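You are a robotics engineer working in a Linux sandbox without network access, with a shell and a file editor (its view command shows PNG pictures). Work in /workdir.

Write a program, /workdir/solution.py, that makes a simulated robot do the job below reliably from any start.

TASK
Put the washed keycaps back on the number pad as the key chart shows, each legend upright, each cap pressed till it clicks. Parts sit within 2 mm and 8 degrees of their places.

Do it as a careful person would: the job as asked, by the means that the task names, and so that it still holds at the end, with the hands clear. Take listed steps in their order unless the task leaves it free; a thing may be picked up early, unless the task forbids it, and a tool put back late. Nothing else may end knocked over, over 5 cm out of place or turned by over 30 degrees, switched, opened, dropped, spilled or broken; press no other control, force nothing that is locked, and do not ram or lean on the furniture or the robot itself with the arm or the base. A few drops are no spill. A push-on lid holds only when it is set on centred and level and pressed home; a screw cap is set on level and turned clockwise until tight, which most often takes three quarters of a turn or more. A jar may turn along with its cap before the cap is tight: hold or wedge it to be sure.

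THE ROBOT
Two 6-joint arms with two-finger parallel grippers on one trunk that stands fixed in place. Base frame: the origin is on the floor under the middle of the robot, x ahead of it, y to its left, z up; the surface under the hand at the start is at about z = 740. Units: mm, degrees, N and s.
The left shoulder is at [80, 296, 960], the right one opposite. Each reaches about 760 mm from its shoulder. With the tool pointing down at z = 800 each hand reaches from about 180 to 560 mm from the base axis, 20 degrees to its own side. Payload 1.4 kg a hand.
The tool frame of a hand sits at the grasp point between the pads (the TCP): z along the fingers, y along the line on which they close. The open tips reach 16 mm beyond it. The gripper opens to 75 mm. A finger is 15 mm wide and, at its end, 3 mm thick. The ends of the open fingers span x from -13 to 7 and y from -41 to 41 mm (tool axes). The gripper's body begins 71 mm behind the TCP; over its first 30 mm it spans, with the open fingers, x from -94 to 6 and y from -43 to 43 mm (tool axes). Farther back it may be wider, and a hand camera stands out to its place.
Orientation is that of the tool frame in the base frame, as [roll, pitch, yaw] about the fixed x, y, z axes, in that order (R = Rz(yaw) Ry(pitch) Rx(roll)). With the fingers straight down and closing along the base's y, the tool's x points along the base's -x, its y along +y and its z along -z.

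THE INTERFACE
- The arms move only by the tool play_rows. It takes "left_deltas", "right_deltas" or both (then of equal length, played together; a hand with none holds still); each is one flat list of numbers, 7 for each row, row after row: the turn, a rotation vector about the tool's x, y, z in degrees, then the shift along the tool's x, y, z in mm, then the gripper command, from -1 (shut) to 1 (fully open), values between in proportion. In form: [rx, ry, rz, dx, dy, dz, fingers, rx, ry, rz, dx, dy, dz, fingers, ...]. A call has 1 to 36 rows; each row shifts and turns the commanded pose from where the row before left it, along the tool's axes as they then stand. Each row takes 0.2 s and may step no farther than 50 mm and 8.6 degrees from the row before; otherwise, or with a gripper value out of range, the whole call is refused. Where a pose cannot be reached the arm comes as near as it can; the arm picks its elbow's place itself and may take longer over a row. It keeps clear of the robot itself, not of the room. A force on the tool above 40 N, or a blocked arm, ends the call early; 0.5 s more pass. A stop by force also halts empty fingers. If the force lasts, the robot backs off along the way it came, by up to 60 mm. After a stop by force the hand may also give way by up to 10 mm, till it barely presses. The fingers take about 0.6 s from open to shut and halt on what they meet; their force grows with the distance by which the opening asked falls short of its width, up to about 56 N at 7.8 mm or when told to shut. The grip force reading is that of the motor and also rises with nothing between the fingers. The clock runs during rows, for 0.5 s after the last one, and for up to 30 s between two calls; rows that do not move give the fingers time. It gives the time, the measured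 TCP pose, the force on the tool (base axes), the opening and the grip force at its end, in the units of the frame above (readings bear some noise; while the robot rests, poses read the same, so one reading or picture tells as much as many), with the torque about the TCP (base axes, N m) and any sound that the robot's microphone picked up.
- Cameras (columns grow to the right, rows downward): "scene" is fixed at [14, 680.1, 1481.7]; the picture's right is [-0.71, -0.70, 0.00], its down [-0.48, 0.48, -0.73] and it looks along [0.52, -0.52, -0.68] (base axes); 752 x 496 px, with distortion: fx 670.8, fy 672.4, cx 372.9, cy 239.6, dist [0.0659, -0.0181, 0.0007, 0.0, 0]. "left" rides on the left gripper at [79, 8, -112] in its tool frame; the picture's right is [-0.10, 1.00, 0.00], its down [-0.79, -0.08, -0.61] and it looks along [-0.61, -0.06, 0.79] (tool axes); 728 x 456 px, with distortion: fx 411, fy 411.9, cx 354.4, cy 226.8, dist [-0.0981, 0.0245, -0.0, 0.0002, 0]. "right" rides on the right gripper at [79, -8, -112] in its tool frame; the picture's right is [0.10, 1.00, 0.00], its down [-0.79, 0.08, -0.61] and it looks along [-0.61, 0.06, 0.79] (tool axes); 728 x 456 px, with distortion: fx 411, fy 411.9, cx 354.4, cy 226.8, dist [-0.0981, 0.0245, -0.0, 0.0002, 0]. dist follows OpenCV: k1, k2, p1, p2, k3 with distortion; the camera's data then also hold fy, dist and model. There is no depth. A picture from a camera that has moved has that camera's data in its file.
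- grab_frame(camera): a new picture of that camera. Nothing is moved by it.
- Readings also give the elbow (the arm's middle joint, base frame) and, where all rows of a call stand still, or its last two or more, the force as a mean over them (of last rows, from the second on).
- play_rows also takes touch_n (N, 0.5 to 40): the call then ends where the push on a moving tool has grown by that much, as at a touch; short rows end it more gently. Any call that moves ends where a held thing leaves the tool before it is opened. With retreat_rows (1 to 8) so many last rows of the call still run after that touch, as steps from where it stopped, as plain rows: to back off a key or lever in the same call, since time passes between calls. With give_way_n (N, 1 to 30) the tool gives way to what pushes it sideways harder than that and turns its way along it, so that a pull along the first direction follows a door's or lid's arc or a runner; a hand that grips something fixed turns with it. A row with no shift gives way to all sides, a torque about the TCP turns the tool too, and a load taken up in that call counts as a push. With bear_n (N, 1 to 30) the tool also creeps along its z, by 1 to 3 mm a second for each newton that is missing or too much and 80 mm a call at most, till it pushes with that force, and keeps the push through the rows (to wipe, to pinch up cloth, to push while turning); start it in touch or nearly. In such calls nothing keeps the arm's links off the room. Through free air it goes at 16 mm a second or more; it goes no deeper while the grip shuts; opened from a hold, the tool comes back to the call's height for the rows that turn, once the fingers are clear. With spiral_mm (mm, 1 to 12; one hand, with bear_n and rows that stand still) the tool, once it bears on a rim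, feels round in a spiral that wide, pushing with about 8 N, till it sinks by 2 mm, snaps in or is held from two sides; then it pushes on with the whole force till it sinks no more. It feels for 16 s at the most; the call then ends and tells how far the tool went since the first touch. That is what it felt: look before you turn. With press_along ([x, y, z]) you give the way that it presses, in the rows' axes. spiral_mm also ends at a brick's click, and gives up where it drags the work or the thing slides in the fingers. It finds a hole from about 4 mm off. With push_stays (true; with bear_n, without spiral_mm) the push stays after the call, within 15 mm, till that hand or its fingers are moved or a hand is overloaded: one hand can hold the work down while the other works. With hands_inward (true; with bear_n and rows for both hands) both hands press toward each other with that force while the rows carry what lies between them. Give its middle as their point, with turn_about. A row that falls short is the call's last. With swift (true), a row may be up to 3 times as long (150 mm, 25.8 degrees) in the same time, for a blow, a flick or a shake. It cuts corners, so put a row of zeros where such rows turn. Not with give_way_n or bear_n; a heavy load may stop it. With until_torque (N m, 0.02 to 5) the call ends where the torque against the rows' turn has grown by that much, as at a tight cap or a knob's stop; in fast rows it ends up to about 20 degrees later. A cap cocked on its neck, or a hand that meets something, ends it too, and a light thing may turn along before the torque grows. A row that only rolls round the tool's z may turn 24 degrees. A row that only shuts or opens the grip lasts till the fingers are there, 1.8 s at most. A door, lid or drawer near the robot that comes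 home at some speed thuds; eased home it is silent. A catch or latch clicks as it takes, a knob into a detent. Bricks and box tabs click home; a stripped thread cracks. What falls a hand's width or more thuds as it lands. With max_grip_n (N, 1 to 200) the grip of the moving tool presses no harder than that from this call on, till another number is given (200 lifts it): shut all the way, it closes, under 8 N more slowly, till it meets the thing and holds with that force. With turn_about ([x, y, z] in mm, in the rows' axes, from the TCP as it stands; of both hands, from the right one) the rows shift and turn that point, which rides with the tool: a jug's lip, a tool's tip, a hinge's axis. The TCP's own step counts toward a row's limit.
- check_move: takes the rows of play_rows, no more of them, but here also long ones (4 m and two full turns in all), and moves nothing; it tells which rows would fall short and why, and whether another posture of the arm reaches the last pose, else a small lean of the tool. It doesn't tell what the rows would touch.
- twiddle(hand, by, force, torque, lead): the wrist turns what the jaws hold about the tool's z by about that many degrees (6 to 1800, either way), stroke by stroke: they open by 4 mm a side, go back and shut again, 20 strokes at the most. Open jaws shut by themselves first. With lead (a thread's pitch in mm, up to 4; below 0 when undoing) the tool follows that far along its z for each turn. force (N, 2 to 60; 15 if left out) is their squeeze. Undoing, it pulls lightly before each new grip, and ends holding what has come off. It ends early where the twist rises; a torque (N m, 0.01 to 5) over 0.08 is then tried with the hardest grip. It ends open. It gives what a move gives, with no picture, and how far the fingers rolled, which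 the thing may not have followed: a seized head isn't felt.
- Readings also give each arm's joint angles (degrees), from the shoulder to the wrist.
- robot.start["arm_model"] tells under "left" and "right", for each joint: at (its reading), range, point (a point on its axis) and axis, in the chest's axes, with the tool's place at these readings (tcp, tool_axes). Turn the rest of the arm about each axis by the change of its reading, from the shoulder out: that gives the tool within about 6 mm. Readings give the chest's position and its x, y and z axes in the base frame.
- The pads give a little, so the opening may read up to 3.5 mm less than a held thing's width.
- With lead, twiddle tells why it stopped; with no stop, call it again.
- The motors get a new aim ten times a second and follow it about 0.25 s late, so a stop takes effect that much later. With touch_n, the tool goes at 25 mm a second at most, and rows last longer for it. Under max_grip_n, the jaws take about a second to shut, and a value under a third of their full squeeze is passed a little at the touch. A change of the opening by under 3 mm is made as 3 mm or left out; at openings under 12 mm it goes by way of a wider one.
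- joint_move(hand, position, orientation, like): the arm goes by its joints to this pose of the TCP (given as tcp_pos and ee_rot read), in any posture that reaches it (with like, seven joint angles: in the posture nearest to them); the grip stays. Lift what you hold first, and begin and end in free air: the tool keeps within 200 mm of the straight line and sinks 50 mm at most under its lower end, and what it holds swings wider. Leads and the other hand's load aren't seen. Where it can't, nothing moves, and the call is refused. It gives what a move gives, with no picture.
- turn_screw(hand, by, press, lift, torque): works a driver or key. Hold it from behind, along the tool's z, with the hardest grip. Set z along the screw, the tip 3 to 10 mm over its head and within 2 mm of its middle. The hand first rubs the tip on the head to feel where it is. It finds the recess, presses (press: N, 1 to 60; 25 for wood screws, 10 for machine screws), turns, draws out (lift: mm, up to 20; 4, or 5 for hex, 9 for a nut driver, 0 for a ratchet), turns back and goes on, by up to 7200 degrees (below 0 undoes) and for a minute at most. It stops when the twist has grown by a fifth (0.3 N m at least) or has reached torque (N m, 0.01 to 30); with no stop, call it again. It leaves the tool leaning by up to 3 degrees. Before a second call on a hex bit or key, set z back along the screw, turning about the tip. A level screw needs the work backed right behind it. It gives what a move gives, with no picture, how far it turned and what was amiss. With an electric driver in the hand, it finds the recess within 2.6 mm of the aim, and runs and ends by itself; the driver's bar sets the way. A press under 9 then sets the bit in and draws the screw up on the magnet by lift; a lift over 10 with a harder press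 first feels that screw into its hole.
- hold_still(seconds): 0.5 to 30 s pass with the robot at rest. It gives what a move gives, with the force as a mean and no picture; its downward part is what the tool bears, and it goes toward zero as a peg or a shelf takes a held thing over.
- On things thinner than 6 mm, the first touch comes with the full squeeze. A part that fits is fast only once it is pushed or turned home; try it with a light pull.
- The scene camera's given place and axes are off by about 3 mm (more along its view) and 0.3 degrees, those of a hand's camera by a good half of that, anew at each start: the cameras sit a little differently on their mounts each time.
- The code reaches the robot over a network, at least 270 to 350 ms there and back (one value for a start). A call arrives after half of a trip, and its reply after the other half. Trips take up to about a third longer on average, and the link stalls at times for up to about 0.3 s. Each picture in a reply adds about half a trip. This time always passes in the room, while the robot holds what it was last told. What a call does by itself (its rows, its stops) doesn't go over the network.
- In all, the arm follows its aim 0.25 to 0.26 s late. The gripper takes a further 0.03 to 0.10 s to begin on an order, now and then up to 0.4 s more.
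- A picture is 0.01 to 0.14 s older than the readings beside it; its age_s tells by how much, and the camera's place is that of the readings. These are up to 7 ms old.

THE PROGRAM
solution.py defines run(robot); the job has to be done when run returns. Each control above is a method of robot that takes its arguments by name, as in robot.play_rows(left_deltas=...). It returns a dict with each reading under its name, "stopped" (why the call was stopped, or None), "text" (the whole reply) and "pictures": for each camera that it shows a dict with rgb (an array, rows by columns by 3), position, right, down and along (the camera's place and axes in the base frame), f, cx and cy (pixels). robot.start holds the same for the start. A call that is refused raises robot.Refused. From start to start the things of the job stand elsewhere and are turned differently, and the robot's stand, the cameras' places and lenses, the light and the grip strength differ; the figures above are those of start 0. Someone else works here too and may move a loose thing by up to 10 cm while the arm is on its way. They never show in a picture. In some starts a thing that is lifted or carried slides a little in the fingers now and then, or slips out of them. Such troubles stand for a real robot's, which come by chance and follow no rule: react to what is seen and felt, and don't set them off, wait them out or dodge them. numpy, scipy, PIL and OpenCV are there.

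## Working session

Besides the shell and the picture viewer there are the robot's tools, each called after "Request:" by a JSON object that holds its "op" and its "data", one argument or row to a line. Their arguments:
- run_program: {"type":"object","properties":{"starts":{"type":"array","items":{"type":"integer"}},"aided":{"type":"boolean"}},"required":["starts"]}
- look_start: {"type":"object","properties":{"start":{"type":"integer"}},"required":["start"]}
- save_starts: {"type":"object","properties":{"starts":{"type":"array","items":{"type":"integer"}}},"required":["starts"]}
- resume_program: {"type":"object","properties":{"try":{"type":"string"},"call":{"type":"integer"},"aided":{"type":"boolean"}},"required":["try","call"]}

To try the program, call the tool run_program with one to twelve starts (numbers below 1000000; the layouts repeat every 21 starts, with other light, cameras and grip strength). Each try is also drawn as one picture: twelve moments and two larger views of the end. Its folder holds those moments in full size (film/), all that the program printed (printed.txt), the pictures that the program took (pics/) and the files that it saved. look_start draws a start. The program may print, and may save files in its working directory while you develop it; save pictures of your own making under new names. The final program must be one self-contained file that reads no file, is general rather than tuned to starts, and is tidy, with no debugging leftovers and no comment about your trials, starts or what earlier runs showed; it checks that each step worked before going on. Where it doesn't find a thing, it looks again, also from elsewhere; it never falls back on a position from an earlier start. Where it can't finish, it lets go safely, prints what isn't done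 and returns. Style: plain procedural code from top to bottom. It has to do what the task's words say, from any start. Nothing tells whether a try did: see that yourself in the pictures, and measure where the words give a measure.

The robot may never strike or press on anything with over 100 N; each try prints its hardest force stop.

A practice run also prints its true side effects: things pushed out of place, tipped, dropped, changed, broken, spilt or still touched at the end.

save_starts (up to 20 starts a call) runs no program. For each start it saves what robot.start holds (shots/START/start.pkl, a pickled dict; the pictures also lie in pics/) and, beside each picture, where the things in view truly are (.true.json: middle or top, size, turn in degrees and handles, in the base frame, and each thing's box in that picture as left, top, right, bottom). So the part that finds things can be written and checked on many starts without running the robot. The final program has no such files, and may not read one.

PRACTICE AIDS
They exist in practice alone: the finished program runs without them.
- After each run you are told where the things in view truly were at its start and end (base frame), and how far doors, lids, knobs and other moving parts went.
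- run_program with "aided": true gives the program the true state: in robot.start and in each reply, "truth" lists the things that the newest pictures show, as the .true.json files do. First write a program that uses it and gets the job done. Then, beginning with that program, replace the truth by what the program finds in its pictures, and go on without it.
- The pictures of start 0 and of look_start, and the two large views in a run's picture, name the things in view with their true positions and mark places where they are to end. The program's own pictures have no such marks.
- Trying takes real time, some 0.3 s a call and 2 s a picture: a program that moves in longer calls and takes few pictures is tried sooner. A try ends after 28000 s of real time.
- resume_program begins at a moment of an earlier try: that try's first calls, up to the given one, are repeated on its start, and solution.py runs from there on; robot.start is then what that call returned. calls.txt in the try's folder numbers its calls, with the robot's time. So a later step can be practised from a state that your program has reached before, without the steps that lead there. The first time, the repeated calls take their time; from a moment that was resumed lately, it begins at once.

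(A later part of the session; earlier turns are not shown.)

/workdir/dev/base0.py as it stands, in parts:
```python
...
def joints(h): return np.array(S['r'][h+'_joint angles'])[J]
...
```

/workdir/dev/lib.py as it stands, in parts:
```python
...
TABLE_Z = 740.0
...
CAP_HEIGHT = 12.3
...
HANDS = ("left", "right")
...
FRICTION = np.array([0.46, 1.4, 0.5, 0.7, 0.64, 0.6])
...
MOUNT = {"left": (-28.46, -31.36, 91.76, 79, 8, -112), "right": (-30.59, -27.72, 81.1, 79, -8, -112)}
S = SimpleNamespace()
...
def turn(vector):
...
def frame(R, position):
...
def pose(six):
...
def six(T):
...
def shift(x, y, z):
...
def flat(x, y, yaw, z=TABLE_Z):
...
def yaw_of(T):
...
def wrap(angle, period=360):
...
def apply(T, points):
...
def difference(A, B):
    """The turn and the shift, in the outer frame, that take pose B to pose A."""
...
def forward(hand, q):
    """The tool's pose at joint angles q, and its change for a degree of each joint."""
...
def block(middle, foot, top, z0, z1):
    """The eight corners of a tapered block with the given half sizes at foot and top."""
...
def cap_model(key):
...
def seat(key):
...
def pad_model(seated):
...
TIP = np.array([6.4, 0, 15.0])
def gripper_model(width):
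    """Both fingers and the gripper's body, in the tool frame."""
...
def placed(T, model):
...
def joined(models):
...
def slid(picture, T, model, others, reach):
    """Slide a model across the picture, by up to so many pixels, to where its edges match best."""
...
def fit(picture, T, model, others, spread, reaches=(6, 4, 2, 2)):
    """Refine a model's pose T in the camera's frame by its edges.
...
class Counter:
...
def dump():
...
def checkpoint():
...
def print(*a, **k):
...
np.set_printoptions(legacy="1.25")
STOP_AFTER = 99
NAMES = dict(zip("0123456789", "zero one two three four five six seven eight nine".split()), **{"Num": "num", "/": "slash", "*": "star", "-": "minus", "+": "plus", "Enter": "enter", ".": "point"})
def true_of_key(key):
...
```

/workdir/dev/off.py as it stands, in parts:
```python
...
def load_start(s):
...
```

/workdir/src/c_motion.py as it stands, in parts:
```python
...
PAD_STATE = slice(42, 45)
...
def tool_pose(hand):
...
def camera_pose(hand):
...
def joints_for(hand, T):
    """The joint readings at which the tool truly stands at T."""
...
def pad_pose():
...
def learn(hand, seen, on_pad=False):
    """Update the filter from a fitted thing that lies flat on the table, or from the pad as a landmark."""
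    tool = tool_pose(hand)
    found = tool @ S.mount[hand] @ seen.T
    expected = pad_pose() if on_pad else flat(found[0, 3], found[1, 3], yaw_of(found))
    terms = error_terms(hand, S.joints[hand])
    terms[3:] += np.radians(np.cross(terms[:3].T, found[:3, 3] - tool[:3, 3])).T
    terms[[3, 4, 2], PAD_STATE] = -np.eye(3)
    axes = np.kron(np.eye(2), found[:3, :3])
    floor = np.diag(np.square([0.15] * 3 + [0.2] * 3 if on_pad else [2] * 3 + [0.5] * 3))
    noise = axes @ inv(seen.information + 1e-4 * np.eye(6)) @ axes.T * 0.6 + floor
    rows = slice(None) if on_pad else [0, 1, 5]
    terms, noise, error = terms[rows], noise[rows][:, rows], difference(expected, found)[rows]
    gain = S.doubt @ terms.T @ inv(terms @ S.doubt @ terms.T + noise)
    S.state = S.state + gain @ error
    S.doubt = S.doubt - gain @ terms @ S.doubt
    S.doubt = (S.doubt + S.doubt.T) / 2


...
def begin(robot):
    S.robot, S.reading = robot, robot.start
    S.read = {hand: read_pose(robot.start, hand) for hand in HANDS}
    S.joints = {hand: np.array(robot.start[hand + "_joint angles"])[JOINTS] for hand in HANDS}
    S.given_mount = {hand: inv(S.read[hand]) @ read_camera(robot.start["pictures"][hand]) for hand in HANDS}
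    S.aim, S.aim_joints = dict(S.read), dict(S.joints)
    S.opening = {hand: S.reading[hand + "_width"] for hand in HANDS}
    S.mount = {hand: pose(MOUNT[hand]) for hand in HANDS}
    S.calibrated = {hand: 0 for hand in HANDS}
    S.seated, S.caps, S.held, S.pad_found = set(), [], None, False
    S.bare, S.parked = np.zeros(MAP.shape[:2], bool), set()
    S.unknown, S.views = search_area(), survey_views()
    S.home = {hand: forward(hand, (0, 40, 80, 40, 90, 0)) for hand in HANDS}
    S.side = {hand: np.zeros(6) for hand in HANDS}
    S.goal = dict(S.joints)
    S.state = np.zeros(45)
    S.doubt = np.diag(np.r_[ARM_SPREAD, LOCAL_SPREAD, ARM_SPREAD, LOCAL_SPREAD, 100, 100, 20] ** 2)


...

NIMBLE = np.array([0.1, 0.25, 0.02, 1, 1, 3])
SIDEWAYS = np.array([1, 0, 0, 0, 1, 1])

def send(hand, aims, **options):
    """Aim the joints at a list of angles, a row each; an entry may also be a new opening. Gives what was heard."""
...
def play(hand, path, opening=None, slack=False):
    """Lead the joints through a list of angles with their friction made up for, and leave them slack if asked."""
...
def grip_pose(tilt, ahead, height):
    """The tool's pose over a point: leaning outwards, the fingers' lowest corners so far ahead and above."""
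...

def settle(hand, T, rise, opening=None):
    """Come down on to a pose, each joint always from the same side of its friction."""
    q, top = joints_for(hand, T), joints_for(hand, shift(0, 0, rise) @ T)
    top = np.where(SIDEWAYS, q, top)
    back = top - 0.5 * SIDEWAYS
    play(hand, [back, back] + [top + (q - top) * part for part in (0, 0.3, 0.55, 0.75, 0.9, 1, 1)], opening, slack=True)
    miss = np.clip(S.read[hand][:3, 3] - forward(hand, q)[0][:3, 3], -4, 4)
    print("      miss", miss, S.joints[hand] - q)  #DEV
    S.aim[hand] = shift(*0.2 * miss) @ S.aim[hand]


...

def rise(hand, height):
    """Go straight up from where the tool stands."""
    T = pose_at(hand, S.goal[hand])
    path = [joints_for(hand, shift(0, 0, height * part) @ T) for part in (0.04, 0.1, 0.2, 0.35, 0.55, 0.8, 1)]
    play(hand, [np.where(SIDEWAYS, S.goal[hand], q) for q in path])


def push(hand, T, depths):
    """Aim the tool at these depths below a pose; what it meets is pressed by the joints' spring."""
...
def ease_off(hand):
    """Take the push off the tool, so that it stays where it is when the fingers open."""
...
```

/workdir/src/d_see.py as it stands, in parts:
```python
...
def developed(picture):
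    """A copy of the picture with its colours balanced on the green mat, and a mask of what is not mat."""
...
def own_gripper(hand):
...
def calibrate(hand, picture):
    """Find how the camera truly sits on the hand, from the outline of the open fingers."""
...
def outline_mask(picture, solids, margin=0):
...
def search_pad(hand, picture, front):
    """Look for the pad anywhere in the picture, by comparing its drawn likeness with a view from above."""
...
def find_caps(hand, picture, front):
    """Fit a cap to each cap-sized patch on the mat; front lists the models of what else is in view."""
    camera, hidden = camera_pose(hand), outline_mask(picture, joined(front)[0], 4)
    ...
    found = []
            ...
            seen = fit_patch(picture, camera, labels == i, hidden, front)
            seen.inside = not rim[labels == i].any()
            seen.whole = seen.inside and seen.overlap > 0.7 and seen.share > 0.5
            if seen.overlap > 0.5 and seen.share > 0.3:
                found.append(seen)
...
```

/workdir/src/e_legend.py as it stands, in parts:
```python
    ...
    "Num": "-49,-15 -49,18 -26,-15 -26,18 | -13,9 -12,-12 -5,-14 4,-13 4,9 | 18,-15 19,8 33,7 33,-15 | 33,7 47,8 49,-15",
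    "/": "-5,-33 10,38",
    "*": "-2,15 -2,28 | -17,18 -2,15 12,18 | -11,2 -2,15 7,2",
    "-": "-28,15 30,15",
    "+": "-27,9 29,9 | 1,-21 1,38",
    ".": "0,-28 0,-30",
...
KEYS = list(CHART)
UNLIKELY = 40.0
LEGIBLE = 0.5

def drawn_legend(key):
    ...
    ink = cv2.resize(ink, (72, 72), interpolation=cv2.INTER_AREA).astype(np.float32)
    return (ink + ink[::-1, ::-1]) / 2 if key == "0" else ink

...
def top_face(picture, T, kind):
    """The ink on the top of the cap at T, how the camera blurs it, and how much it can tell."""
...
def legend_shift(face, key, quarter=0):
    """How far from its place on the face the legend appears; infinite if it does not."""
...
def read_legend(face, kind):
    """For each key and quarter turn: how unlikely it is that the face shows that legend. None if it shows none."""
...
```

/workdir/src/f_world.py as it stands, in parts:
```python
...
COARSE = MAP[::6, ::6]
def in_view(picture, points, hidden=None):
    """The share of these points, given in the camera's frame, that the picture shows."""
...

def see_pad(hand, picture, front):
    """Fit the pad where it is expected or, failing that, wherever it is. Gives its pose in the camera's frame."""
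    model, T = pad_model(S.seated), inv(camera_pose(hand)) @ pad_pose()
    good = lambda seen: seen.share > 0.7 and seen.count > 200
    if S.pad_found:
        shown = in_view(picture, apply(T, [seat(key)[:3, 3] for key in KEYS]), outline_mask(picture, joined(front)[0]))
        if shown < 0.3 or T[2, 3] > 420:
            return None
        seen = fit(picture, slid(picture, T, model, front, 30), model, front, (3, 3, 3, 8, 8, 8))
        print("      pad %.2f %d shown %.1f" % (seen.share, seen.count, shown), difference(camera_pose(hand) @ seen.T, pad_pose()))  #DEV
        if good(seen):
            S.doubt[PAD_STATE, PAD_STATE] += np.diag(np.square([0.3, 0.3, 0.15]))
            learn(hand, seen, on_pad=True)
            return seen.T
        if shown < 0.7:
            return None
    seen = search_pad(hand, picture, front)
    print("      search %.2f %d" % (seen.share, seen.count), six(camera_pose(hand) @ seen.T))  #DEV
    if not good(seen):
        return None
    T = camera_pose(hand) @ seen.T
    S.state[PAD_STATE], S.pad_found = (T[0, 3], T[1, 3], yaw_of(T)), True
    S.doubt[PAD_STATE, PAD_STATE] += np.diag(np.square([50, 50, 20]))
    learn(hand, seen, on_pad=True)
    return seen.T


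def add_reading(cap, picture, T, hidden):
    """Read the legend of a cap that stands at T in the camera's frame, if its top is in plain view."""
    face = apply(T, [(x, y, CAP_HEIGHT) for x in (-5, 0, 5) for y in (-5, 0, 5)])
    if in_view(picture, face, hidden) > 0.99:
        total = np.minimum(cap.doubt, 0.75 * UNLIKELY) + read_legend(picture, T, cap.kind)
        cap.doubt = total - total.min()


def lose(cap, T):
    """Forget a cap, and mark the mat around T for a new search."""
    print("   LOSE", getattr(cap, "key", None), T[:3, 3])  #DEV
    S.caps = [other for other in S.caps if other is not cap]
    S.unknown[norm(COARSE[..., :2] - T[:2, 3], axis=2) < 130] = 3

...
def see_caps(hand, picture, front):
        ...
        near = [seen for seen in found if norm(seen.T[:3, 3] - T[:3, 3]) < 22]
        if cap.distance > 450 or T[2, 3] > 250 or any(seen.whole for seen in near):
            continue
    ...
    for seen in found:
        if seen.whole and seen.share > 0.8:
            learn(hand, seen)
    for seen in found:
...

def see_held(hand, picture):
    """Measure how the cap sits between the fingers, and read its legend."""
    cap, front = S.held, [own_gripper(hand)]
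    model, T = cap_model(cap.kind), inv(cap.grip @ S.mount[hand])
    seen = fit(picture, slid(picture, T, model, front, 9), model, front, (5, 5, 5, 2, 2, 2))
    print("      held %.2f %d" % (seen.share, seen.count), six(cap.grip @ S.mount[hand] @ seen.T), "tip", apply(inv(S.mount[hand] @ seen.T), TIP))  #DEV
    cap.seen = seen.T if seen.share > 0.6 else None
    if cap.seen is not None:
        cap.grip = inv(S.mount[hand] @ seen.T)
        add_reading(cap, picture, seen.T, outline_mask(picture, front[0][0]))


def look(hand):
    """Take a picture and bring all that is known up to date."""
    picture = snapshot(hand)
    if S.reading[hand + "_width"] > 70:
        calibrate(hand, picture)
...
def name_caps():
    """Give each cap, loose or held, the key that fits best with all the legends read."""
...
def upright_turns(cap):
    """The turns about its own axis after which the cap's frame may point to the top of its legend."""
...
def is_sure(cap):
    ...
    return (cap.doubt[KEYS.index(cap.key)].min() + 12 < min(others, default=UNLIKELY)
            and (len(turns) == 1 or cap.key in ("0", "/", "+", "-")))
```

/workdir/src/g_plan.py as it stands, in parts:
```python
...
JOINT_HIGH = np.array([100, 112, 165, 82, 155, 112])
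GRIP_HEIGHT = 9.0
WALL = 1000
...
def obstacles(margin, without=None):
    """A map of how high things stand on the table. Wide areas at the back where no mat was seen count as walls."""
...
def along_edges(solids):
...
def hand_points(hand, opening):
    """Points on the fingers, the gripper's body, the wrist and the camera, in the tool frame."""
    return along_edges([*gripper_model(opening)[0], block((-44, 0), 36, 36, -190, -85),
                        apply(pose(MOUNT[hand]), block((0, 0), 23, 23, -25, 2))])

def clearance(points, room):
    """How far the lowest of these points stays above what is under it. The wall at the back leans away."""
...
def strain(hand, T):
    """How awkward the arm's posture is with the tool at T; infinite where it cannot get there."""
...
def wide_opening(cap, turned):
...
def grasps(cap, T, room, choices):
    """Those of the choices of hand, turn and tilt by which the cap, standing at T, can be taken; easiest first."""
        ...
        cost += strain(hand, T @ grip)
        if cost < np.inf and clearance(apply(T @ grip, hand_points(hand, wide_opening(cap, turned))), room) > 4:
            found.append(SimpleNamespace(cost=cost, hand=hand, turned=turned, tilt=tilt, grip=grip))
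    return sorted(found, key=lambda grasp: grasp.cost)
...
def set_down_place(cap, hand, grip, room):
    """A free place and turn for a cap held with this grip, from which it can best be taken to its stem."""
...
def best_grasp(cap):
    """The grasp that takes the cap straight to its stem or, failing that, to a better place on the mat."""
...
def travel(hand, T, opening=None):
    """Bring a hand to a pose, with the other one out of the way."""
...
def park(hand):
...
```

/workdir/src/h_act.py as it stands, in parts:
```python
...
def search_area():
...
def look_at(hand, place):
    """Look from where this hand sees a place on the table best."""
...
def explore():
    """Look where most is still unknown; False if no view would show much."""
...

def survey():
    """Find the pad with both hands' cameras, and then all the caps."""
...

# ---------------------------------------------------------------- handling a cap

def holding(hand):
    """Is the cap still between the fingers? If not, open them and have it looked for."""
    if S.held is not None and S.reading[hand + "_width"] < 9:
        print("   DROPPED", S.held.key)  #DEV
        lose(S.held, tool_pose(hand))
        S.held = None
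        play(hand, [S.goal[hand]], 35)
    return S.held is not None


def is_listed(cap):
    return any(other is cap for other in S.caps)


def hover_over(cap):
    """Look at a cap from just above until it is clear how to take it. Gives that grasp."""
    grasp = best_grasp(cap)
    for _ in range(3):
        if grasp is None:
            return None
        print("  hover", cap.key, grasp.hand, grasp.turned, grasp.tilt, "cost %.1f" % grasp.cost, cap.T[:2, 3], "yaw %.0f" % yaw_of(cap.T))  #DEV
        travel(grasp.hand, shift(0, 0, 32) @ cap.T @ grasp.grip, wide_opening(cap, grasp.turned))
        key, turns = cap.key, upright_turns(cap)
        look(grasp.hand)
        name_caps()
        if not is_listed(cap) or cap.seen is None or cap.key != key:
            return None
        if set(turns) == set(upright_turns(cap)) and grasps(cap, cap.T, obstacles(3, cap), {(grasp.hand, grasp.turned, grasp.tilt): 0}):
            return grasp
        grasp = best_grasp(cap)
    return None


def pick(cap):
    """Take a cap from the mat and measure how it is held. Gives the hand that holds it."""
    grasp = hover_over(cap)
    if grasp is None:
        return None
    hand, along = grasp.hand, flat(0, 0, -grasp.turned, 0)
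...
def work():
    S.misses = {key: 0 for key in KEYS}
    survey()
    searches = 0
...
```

View /workdir/dev/v.png

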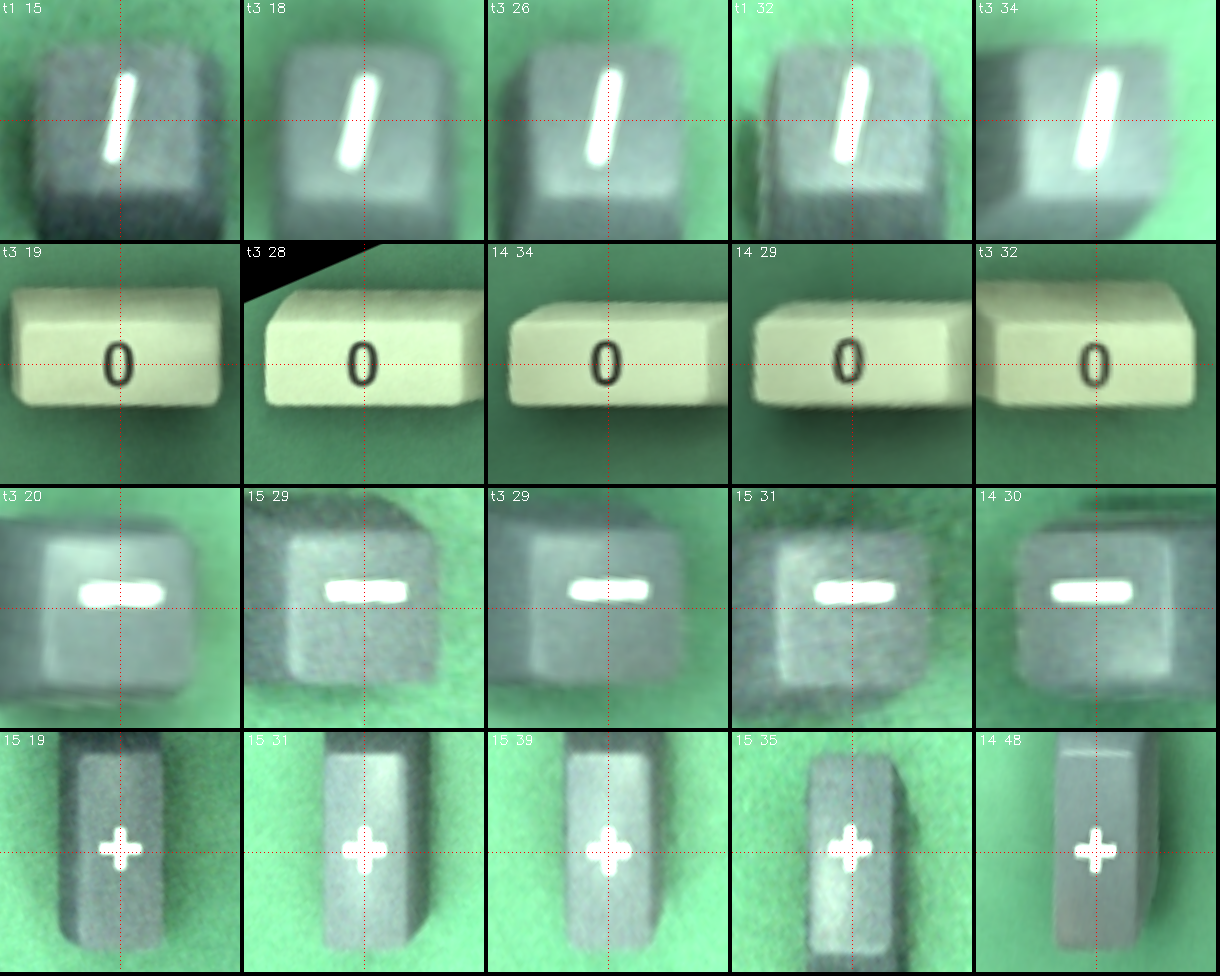

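```bash
cd /workdir && python3 - <<'E'
s=open('src/e_legend.py').read()
s=s.replace('"/": "-5,-33 10,38"','"/": "-7,-36 7,36"').replace('"+": "-27,9 29,9 | 1,-21 1,38"','"+": "-29,6 29,6 | 0,-23 0,35"').replace('if key == "0" else ink','if key in ("0", "/") else ink').replace("LEGIBLE = 0.5","LEGIBLE = 0.68")
open('src/e_legend.py','w').write(s)

s=open('src/c_motion.py').read()
i=s.index('def settle'); j=s.index('def rise')
s=s[:i]+'''def settle(hand, T, height):
    """Come down on to a pose from this height, each joint always from the same side of its friction."""
    q, top = joints_for(hand, T), joints_for(hand, shift(0, 0, height) @ T)
    up, top = np.where(SIDEWAYS, S.goal[hand], top), np.where(SIDEWAYS, q, top)
    back = top - 0.5 * SIDEWAYS
    play(hand, [up, back, back] + [top + (q - top) * part for part in (0, 0.3, 0.55, 0.75, 0.9, 1, 1)], slack=True)
    miss = np.clip(S.read[hand][:3, 3] - forward(hand, q)[0][:3, 3], -4, 4)
    print("      miss", miss, S.joints[hand] - q)  #DEV
    S.aim[hand] = shift(*0.2 * miss) @ S.aim[hand]


def reach(hand, T, height, tolerance):
    """Bring the fingertips to within a tolerance of a pose: ahead, aside and in height.

    Small errors are taken out by kicks of the wrist's joints, larger ones by coming down afresh."""
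    scale = np.kron(np.eye(2), turn((0, 0, -yaw_of(T)))) / np.r_[3, 3, 2, tolerance][:, None]
    kick, step = np.ones(6), np.zeros(6)
    for attempt in range(10):
        error = scale @ difference(T @ shift(*TIP), tool_pose(hand) @ shift(*TIP))
        print("      reach", error)  #DEV
        if abs(error).max() < 1 + 0.04 * attempt or attempt and S.reading["stopped"]:
            return
        q, J = S.joints[hand], (scale @ forward(hand, S.joints[hand])[1])[:, 3:]
        last, step = step, np.r_[0, 0, 0, np.linalg.lstsq(J, error)[0]]
        step[abs(step) < 0.08] = 0
        if abs(error - J @ step[3:]).max() > 0.8 + 0.04 * attempt or abs(step[3:5]).max() > 1.2:
            settle(hand, T, height)
            step = np.zeros(6)
        else:
            kick = np.where(step * last > 0.5 * last ** 2, kick + 0.15, 1)
            S.goal[hand], S.side[hand] = q + step, np.zeros(6)
            send(hand, [q + step + np.sign(step) * kick * FRICTION] * 3 + [q + step])


'''+s[j:]
s=s.replace("NIMBLE = np.array([0.1, 0.25, 0.02, 1, 1, 3])\n","")
s=s.replace('''    gain = S.doubt @ terms.T @ inv(terms @ S.doubt @ terms.T + noise)
''','''    if error @ np.linalg.solve(terms @ S.doubt @ terms.T + noise, error) > 35:
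        print("      SURPRISE", on_pad, error)  #DEV
        if not on_pad:
            return
        S.doubt[PAD_STATE, PAD_STATE] += np.diag(np.square([50, 50, 20]))
    gain = S.doubt @ terms.T @ inv(terms @ S.doubt @ terms.T + noise)
''')
open('src/c_motion.py','w').write(s)

s=open('src/d_see.py').read()
s=s.replace('''            seen.inside = not rim[labels == i].any()
            seen.whole = seen.inside and seen.overlap > 0.7 and seen.share > 0.5
            if seen.overlap > 0.5 and seen.share > 0.3:''','''            seen.whole = not rim[labels == i].any() and seen.overlap > 0.7 and seen.share > 0.5
            if seen.overlap > 0.6 and seen.share > 0.5:''')
open('src/d_see.py','w').write(s)

s=open('src/f_world.py').read()
i=s.index('def see_pad'); j=s.index('def lose')
s=s[:i]+'''def see_pad(hand, picture, front):
    """Fit the pad where it is expected or, failing that, wherever it is. Gives its pose in the camera's frame."""
    model, T = pad_model(S.seated), inv(camera_pose(hand)) @ pad_pose()
    good = lambda seen: seen.share > 0.65 and seen.count > 150
    if S.pad_found:
        shown = in_view(picture, apply(T, [seat(key)[:3, 3] for key in KEYS]), outline_mask(picture, joined(front)[0]))
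        if shown < 0.3 or T[2, 3] > 420:
            return None
        seen = fit(picture, slid(picture, T, model, front, 30), model, front, (3, 3, 3, 8, 8, 8))
        print("      pad %.2f %d shown %.1f" % (seen.share, seen.count, shown), difference(camera_pose(hand) @ seen.T, pad_pose()))  #DEV
        if good(seen):
            S.doubt[PAD_STATE, PAD_STATE] += np.diag(np.square([0.3, 0.3, 0.15]))
            learn(hand, seen, on_pad=True)
            return seen.T
        if seen.count >= 220 * seen.share:
            S.pad_found = False
        else:
            return None
    seen = search_pad(hand, picture, front)
    print("      search %.2f %d" % (seen.share, seen.count), six(camera_pose(hand) @ seen.T))  #DEV
    if not good(seen):
        return None
    T = camera_pose(hand) @ seen.T
    S.state[PAD_STATE], S.pad_found = (T[0, 3], T[1, 3], yaw_of(T)), True
    S.doubt[PAD_STATE, PAD_STATE] += np.diag(np.square([50, 50, 20]))
    learn(hand, seen, on_pad=True)
    return seen.T


def add_reading(cap, picture, T, hidden):
    """Read the legend of a cap that stands at T in the camera's frame, if its top is in plain view."""
    face = apply(T, [(x, y, CAP_HEIGHT) for x in (-5, 0, 5) for y in (-5, 0, 5)])
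    doubt = read_legend(top_face(picture, T, cap.kind), cap.kind) if in_view(picture, face, hidden) > 0.99 else None
    if doubt is not None:
        total = np.minimum(cap.doubt, 0.75 * UNLIKELY) + doubt
        cap.doubt = total - total.min()
    return doubt is not None


'''+s[j:]
s=s.replace("if cap.distance > 450 or T[2, 3] > 250 or any","if T[2, 3] > 250 or any")
s=s.replace("        if seen.whole and seen.share > 0.8:\n","        if seen.whole and seen.share > 0.75:\n")
i=s.index('def see_held'); j=s.index('def look(')
s=s[:i]+'''def see_held(hand, picture):
    """Check by its legend that the held cap is still where it was gripped; if not, try to measure it anew."""
    cap, front = S.held, [own_gripper(hand)]
    model, T = cap_model(cap.kind), inv(cap.grip @ S.mount[hand])
    i, quarter = divmod(cap.doubt.argmin(), 4)
    in_place = lambda T: legend_shift(top_face(picture, T, cap.kind), KEYS[i], quarter) < 1.3
    cap.seen = T if in_place(T) else None
    print("      held", S.match, "w", S.reading[hand + "_width"])  #DEV
    if cap.seen is None:
        seen = fit(picture, slid(picture, T, model, front, 15), model, front, (6, 6, 6, 3, 3, 3))
        print("      REFIT %.2f %d" % (seen.share, seen.count), six(cap.grip @ S.mount[hand] @ seen.T), "tip", apply(inv(S.mount[hand] @ seen.T), TIP), in_place(seen.T), S.match)  #DEV
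        if seen.share > 0.8 and in_place(seen.T):
            cap.grip, cap.seen = inv(S.mount[hand] @ seen.T), seen.T


'''+s[j:]
s=s.replace('''    if S.pad_found:
        front.append(placed(inv(camera_pose(hand)) @ pad_pose(), pad_model(S.seated)))''','''    if S.pad_found:
        T = inv(camera_pose(hand)) @ pad_pose() if S.pad_seen is None else S.pad_seen
        front.append(placed(T, pad_model(S.seated)))''')
s=s.replace('''cap.key in ("0", "/", "+", "-")''','''cap.key in ("0", "/", "+")''')
open('src/f_world.py','w').write(s)

s=open('src/g_plan.py').read()
s=s.replace("GRIP_HEIGHT = 9.0","GRIP_HEIGHT = 9.9")
s=s.replace('''    return along_edges([*gripper_model(opening)[0], block((-44, 0), 36, 36, -190, -85),
                        apply(pose(MOUNT[hand]), block((0, 0), 23, 23, -25, 2))])''','''    return along_edges([*gripper_model(opening)[0], block((-44, 0), 36, 36, -190, -85),
                        apply(pose(MOUNT[hand]), block((0, 0), 23, 23, -25, 2))])''')
s=s.replace('''        if cost < np.inf and clearance(apply(T @ grip, hand_points(hand, wide_opening(cap, turned))), room) > 4:
''','''        points = np.r_[hand_points(hand, wide_opening(cap, turned)), np.linspace(TIP, MOUNT[hand][3:], 20)]
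        if cost < np.inf and clearance(apply(T @ grip, points), room) > 4:
''')
open('src/g_plan.py','w').write(s)

s=open('src/h_act.py').read()
i=s.index('# ---------------------------------------------------------------- handling a cap')
s=s[:i]+'''# ---------------------------------------------------------------- handling a cap

def holding(hand):
    """Is the cap still between the fingers? If not, open them and have it looked for."""
    if S.held is not None and S.reading[hand + "_width"] < 9:
        print("   DROPPED", S.held.key, true_of_key(S.held.key))  #DEV
        lose(S.held, tool_pose(hand))
        S.held = None
        send(hand, [35])
    return S.held is not None


def is_listed(cap):
    return any(other is cap for other in S.caps)


def hover_over(cap):
    """Look at a cap from just above until it is clear how to take it. Gives that grasp."""
    grasp = best_grasp(cap)
    for _ in range(3):
        if grasp is None:
            return None
        print("  hover", cap.key, grasp.hand, grasp.turned, grasp.tilt, "cost %.1f" % grasp.cost, cap.T[:2, 3], "yaw %.0f" % yaw_of(cap.T))  #DEV
        travel(grasp.hand, shift(0, 0, 32) @ cap.T @ grasp.grip, wide_opening(cap, grasp.turned))
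        key, turns = cap.key, upright_turns(cap)
        look(grasp.hand)
        if is_listed(cap) and cap.seen is None:
            lose(cap, cap.T)
        name_caps()
        if not is_listed(cap) or cap.key != key:
            return None
        choice = {(grasp.hand, grasp.turned, grasp.tilt): 0}
        if set(turns) == set(upright_turns(cap)) and grasps(cap, cap.T, obstacles(3, cap), choice):
            return grasp
        grasp = best_grasp(cap)
    return None


def pick(cap):
    """Take a cap from the mat, high on its sides so that the fingers will fit between the keys. Gives the hand."""
    grasp = hover_over(cap)
    if grasp is None:
        return None
    hand, along, lift = grasp.hand, flat(0, 0, grasp.turned, 0), 0
    for attempt in range(6):
        reach(hand, shift(0, 0, lift) @ cap.T @ grasp.grip, 14, (1.5, 1.5, 0.7))
        look(hand)
        if not is_listed(cap) or cap.seen is None:
            break
        lift = np.clip((camera_pose(hand) @ cap.seen)[2, 3] - TABLE_Z, -4, 4)
        grip = inv(S.mount[hand] @ cap.seen @ along)
        ahead, aside, height = apply(grip, TIP)
        twist = difference(along @ grip, grasp.grip)[:3]
        print("  at cap", np.array([ahead, aside, height]), twist, "lift %.1f" % lift)  #DEV
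        if max(abs(ahead) / 2.2, abs(aside) / 2.5, abs(height - GRIP_HEIGHT) / 1.0, abs(twist[2]) / 4) < 1 + 0.1 * attempt:
            send(hand, [0], max_grip_n=25)
            tilt = np.degrees(np.arccos(-tool_pose(hand)[2, 2]))
            print("  GRIP h %.1f excess %.1f" % (height, S.reading[hand + "_width"] - wide_opening(cap, grasp.turned) + 35 - 13.74), S.reading[hand + "_finger_force"])  #DEV
            S.caps = [other for other in S.caps if other is not cap]
            S.held, cap.grip = cap, along @ grip_pose(tilt, ahead + 0.2, height - 0.3)
            cap.handled += 1
            break
    rise(hand, 30)
    if not holding(hand):
        return None
    look(hand)
    name_caps()
    return hand


def let_go(hand, opening):
    ease_off(hand)
    send(hand, [opening, opening])
    S.held = None
    rise(hand, 32)


def set_down(hand):
    """Stand the held cap on a free place of the mat, turned so that it can be taken to its stem."""
    cap = S.held
    cap.T = tool_pose(hand) @ inv(cap.grip)
    for attempt in range(3):
        place = set_down_place(cap, hand, cap.grip, obstacles(4))[1]
        if place is None:
            place = flat(*cap.T[:2, 3], yaw_of(cap.T))
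        print("  set down", cap.key, hand, place[:2, 3], "yaw %.0f" % yaw_of(place))  #DEV
        travel(hand, shift(0, 0, 26) @ place @ cap.grip)
        if not holding(hand):
            return
        look(hand)
        if all(norm((other.T - place)[:2, 3]) > 30 for other in S.caps):
            break
    T = place @ cap.grip
    settle(hand, shift(0, 0, 6) @ T, 12)
    push(hand, T, (-3, 0, 3, 6, 8, 8))
    if holding(hand):
        let_go(hand, S.reading[hand + "_width"] + 18)
        cap.T, cap.distance = place, 200
        S.caps.append(cap)
        look(hand)


def can_seat(hand):
    """If the held cap is known for sure and held so that this hand can seat it, turn its frame upright."""
    cap = S.held
    if cap.key is None or cap.seen is None or not is_sure(cap) or not S.pad_found:
        return False
    for turned in upright_turns(cap):
        grip = flat(0, 0, -turned, 0) @ cap.grip
        ahead, _, height = apply(grip, TIP)
        held_well = abs(wrap(yaw_of(grip) - 180)) < 20 and abs(ahead) < 4 and height > 8
        if held_well and strain(hand, pad_pose() @ seat(cap.key) @ grip) < np.inf:
            cap.grip, cap.kind, cap.doubt = grip, cap.key, np.roll(cap.doubt, -turned // 90, axis=1)
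            return True
    return False


def off_seat(hand):
    """Look, and tell how the held cap is turned and shifted from its seat."""
    look(hand)
    if S.pad_seen is None:
        return None
    off = six(inv(S.held.grip @ S.mount[hand] @ S.pad_seen @ seat(S.held.key)))
    print("  off seat", off, "F", S.reading[hand + "_force"], true_of_key(S.held.key))  #DEV
    return off


def press_home(hand, T):
    """Push the held cap lightly on to its stem and, if it takes the stem, harder till it clicks."""
    if "snap" in push(hand, T, (-11, -8, -6, -4, -2, 0, 3, 6, 9, 9)):
        return True
    known = S.state, S.doubt.copy()
    off = off_seat(hand) if holding(hand) else None
    S.state, S.doubt = known
    if off is not None and norm(off[3:5]) < 2.2 and off[5] < 2:
        for depth in (20, 30, 40, 50):
            if "snap" in push(hand, T, (depth - 7, depth - 3, depth, depth)):
                print("  clicked at", depth)  #DEV
                return True
            if not holding(hand):
                break
    return False


def seat_cap(hand):
    """Set the held cap on its stem and press it till it clicks. The cap stays in the hand if that fails."""
    cap = S.held
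    above = lambda height: pad_pose() @ shift(0, 0, height) @ seat(cap.key) @ cap.grip
    travel(hand, above(26))
    if holding(hand):
        look(hand)
    for attempt in range(7):
        if not holding(hand) or not can_seat(hand):
            return
        reach(hand, above(15), 9, (0.9, 0.7, 2))
        off = off_seat(hand) if holding(hand) else None
        if off is None or cap.seen is None or norm(off[3:5]) > 1.3 + 0.15 * attempt or norm(off[:3]) > 4 + 0.3 * attempt:
            continue
        if press_home(hand, above(0)):
            let_go(hand, S.reading[hand + "_width"] + 3.3)
            S.seated.add(cap.key)
            check_seat(hand, look(hand), cap.key)
            return
        print("  NOT SEATED")  #DEV
        ease_off(hand)
        rise(hand, 24)


def check_seat(hand, picture, key):
    """Does the key's legend stand upright in its place on the pad?"""
    if S.pad_seen is None:
        return None
    good = legend_shift(top_face(picture, S.pad_seen @ seat(key), key), key) < 2
    print("  SEATED", key, good, S.match, true_of_key(key))  #DEV
    return good


# ---------------------------------------------------------------- the job

ORDER = ("-", "*", "/", "Num", "+", "9", "8", "7", "6", "5", "4", "Enter", "3", "2", "1", ".", "0")


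def next_cap():
    """The first cap in order that can be taken, searching for those that are missing."""
    for key in ORDER:
        while key not in S.seated:
            name_caps()
            cap = next((cap for cap in S.caps if cap.key == key), None)
            if cap is not None and S.misses[key] < 8 and best_grasp(cap) is not None:
                return cap
            print("  no cap or grasp for", key, cap and cap.T[:2, 3])  #DEV
            if not explore():
                break
    return None


def work():
    searches = 0
    while len(S.seated) < len(KEYS) and searches < 2:
        checkpoint()  #DEV
        if not S.pad_found:
            find_pad()
        cap = next_cap() if S.pad_found else None
        if cap is None:
            S.unknown, searches = search_area(), searches + 1
            continue
        S.misses[cap.key] += 1
        print("CAP", cap.key, "time %.0f" % S.reading["time_s"], true_of_key(cap.key))  #DEV
        hand = pick(cap)
        if hand is not None and can_seat(hand):
            seat_cap(hand)
        if S.held is not None:
            set_down(hand)
        if len(S.seated) >= STOP_AFTER:  #DEV
            break  #DEV


'''
i=s.index('def survey():'); j=s.index('# ---------------------------------------------------------------- handling')
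s=s[:i]+'''def find_pad():
    """Look for the pad: first where it was last seen, or else in the middle of the table."""
    place = pad_pose()[:2, 3] if S.state[PAD_STATE].any() else COARSE[S.unknown > 0][:, :2].mean(0)
    look_at("left", place)
    S.unknown[norm(COARSE[..., :2] - place, axis=2) < 200] += 0 if S.pad_found else 1
    while not S.pad_found and explore():
        pass


def survey():
    """Find the pad with both hands' cameras, and then all the caps."""
    find_pad()
    if S.pad_found:
        look_at("right", pad_pose()[:2, 3])
    while sum(cap.distance < 450 for cap in S.caps) < len(KEYS) and explore():
        pass


'''+s[j:]
open('src/h_act.py','w').write(s)
s=open('src/c_motion.py').read()
s=s.replace("    S.bare, S.parked =","    S.misses = {key: 0 for key in KEYS}\n    S.bare, S.parked =")
open('src/c_motion.py','w').write(s)
E
cat > dev/r1.py <<'E'
STOP_AFTER = 99
def run(robot):
    try:
        begin(Counter(robot))
        for hand in HANDS:
            calibrate(hand, developed(robot.start["pictures"][hand]))
        survey()
        work()
        for hand in HANDS:
            if hand not in S.parked: park(hand)
    finally:
        dump()
E
sed -i 's/STOP_AFTER = 99/STOP_AFTER = 7/' dev/r1.py; bash dev/build.sh dev/r1.py; python3 -c "
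import sys;sys.path.insert(0,'dev')
from off import *
load_start(0);print(COARSE[S.unknown>0][:,:2].mean(0))"
```

```text
[513.34  80.96]
```

Request:
{"op": "run_program", "data": {
  "starts": [1,2],
  "aided": true
}}

```text
start 1: the program ran to its end; ended at 798 s after 370 calls; force stops 0; side effects: none; picture: runs/021_start1/film.png
truly, at the start (base frame, mm): num lock keycap middle [363.0, 133.0, 746.0], turned -89.0 degrees; slash keycap middle [438.0, 302.0, 746.0], turned -154.0 degrees; star keycap middle [357.0, 375.0, 746.0], turned 168.0 degrees; minus keycap middle [539.0, 288.0, 746.0], turned 176.0 degrees; digit seven keycap middle [336.0, 74.0, 746.0], turned 74.0 degrees; digit eight keycap middle [558.0, 226.0, 746.0], turned -171.0 degrees; digit nine keycap middle [594.0, -207.0, 746.0], turned -140.0 degrees; plus keycap middle [454.0, -62.0, 746.0], turned -145.0 degrees; digit four keycap middle [600.0, 226.0, 746.0], turned 144.0 degrees; digit five keycap middle [639.0, -176.0, 746.0], turned 5.0 degrees; digit six keycap middle [501.0, 267.0, 746.0], turned -131.0 degrees; digit one keycap middle [505.0, 223.0, 746.0], turned 155.0 degrees; digit two keycap middle [549.0, -28.0, 746.0], turned -17.0 degrees; digit three keycap middle [441.0, 10.0, 746.0], turned -59.0 degrees; enter keycap middle [514.0, 376.0, 746.0], turned -97.0 degrees; digit zero keycap middle [523.0, -145.0, 746.0], turned 168.0 degrees
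truly, at the end (base frame, mm): num lock keycap middle [563.0, 127.0, 770.0], turned -90.0 degrees; slash keycap middle [563.0, 108.0, 770.0], turned 87.0 degrees; star keycap middle [562.0, 89.0, 770.0], turned -91.0 degrees; minus keycap middle [562.0, 69.0, 770.0], turned -91.0 degrees; digit seven keycap middle [336.0, 74.0, 746.0], turned 74.0 degrees; digit eight keycap middle [544.0, 108.0, 770.0], turned -93.0 degrees; digit nine keycap middle [543.0, 89.0, 770.0], turned -90.0 degrees; plus keycap middle [534.0, 70.0, 770.0], turned -91.0 degrees; digit four keycap middle [600.0, 226.0, 746.0], turned 144.0 degrees; digit five keycap middle [639.0, -176.0, 746.0], turned 5.0 degrees; digit six keycap middle [501.0, 267.0, 746.0], turned -131.0 degrees; digit one keycap middle [505.0, 223.0, 746.0], turned 155.0 degrees; digit two keycap middle [549.0, -28.0, 746.0], turned -17.0 degrees; digit three keycap middle [441.0, 10.0, 746.0], turned -59.0 degrees; enter keycap middle [514.0, 376.0, 746.0], turned -97.0 degrees; digit zero keycap middle [523.0, -145.0, 746.0], turned 168.0 degrees
truly, parts that move: enter switch stem slides from 0 (shut) to 3 (open) mm: -0 at the start, -0 to -0 on the way, -0 at the end; minus switch stem slides from 0 (shut) to 3 (open) mm: -0 at the start, -0 to -0 on the way, -0 at the end

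start 2: the program ran to its end; ended at 715 s after 333 calls; force stops 0; side effects: none; picture: runs/021_start2/film.png
truly, at the start (base frame, mm): num lock keycap middle [536.0, 195.0, 746.0], turned 56.0 degrees; star keycap middle [546.0, 400.0, 746.0], turned 71.0 degrees; minus keycap middle [541.0, -220.0, 746.0], turned -169.0 degrees; digit seven keycap middle [550.0, -75.0, 746.0], turned 68.0 degrees; digit eight keycap middle [511.0, 266.0, 746.0], turned 28.0 degrees; digit nine keycap middle [414.0, 71.0, 746.0], turned -154.0 degrees; plus keycap middle [658.0, -239.0, 746.0], turned 25.0 degrees; digit four keycap middle [379.0, 207.0, 746.0], turned 120.0 degrees; digit five keycap middle [462.0, -39.0, 746.0], turned 165.0 degrees; digit six keycap middle [596.0, -28.0, 746.0], turned -22.0 degrees; digit one keycap middle [361.0, 334.0, 746.0], turned -112.0 degrees; digit two keycap middle [550.0, 269.0, 746.0], turned 82.0 degrees; digit three keycap middle [500.0, -75.0, 746.0], turned -83.0 degrees; enter keycap middle [449.0, 152.0, 746.0], turned 53.0 degrees; digit zero keycap middle [481.0, -262.0, 746.0], turned -144.0 degrees; decimal point keycap middle [520.0, -114.0, 746.0], turned -97.0 degrees
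truly, at the end (base frame, mm): num lock keycap middle [563.0, 77.0, 770.0], turned -91.0 degrees; slash keycap middle [563.0, 58.0, 770.0], turned 89.0 degrees; star keycap middle [563.0, 39.0, 770.0], turned -91.0 degrees; minus keycap middle [563.0, 20.0, 770.0], turned -90.0 degrees; digit seven keycap middle [550.0, -75.0, 746.0], turned 68.0 degrees; digit eight keycap middle [544.0, 58.0, 770.0], turned -92.0 degrees; digit nine keycap middle [544.0, 39.0, 770.0], turned -93.0 degrees; plus keycap middle [534.0, 20.0, 770.0], turned -90.0 degrees; digit four keycap middle [379.0, 207.0, 746.0], turned 120.0 degrees; digit five keycap middle [462.0, -39.0, 746.0], turned 165.0 degrees; digit six keycap middle [596.0, -28.0, 746.0], turned -22.0 degrees; digit one keycap middle [361.0, 334.0, 746.0], turned -112.0 degrees; digit two keycap middle [550.0, 269.0, 746.0], turned 82.0 degrees; digit three keycap middle [500.0, -75.0, 746.0], turned -83.0 degrees; enter keycap middle [449.0, 152.0, 746.0], turned 53.0 degrees; digit zero keycap middle [481.0, -262.0, 746.0], turned -144.0 degrees
truly, parts that move: digit zero switch stem slides from 0 (shut) to 3 (open) mm: -0 at the start, -0 to -0 on the way, -0 at the end; decimal point switch stem slides from 0 (shut) to 3 (open) mm: -0 at the start, -0 to -0 on the way, -0 at the end; plus switch stem slides from 0 (shut) to 3 (open) mm: -0 at the start, -0 to -0 on the way, -0 at the end; enter switch stem slides from 0 (shut) to 3 (open) mm: -0 at the start, -0 to -0 on the way, -0 at the end; digit two switch stem slides from 0 (shut) to 3 (open) mm: -0 at the start, -0 to -0 on the way, -0 at the end; digit seven switch stem slides from 0 (shut) to 3 (open) mm: -0 at the start, -0 to -0 on the way, -0 at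 the end; num lock switch stem slides from 0 (shut) to 3 (open) mm: -0 at the start, -0 to -0 on the way, -0 at the end; star switch stem slides from 0 (shut) to 3 (open) mm: -0 at the start, -0 to 3.2 on the way, -0 at the end
```

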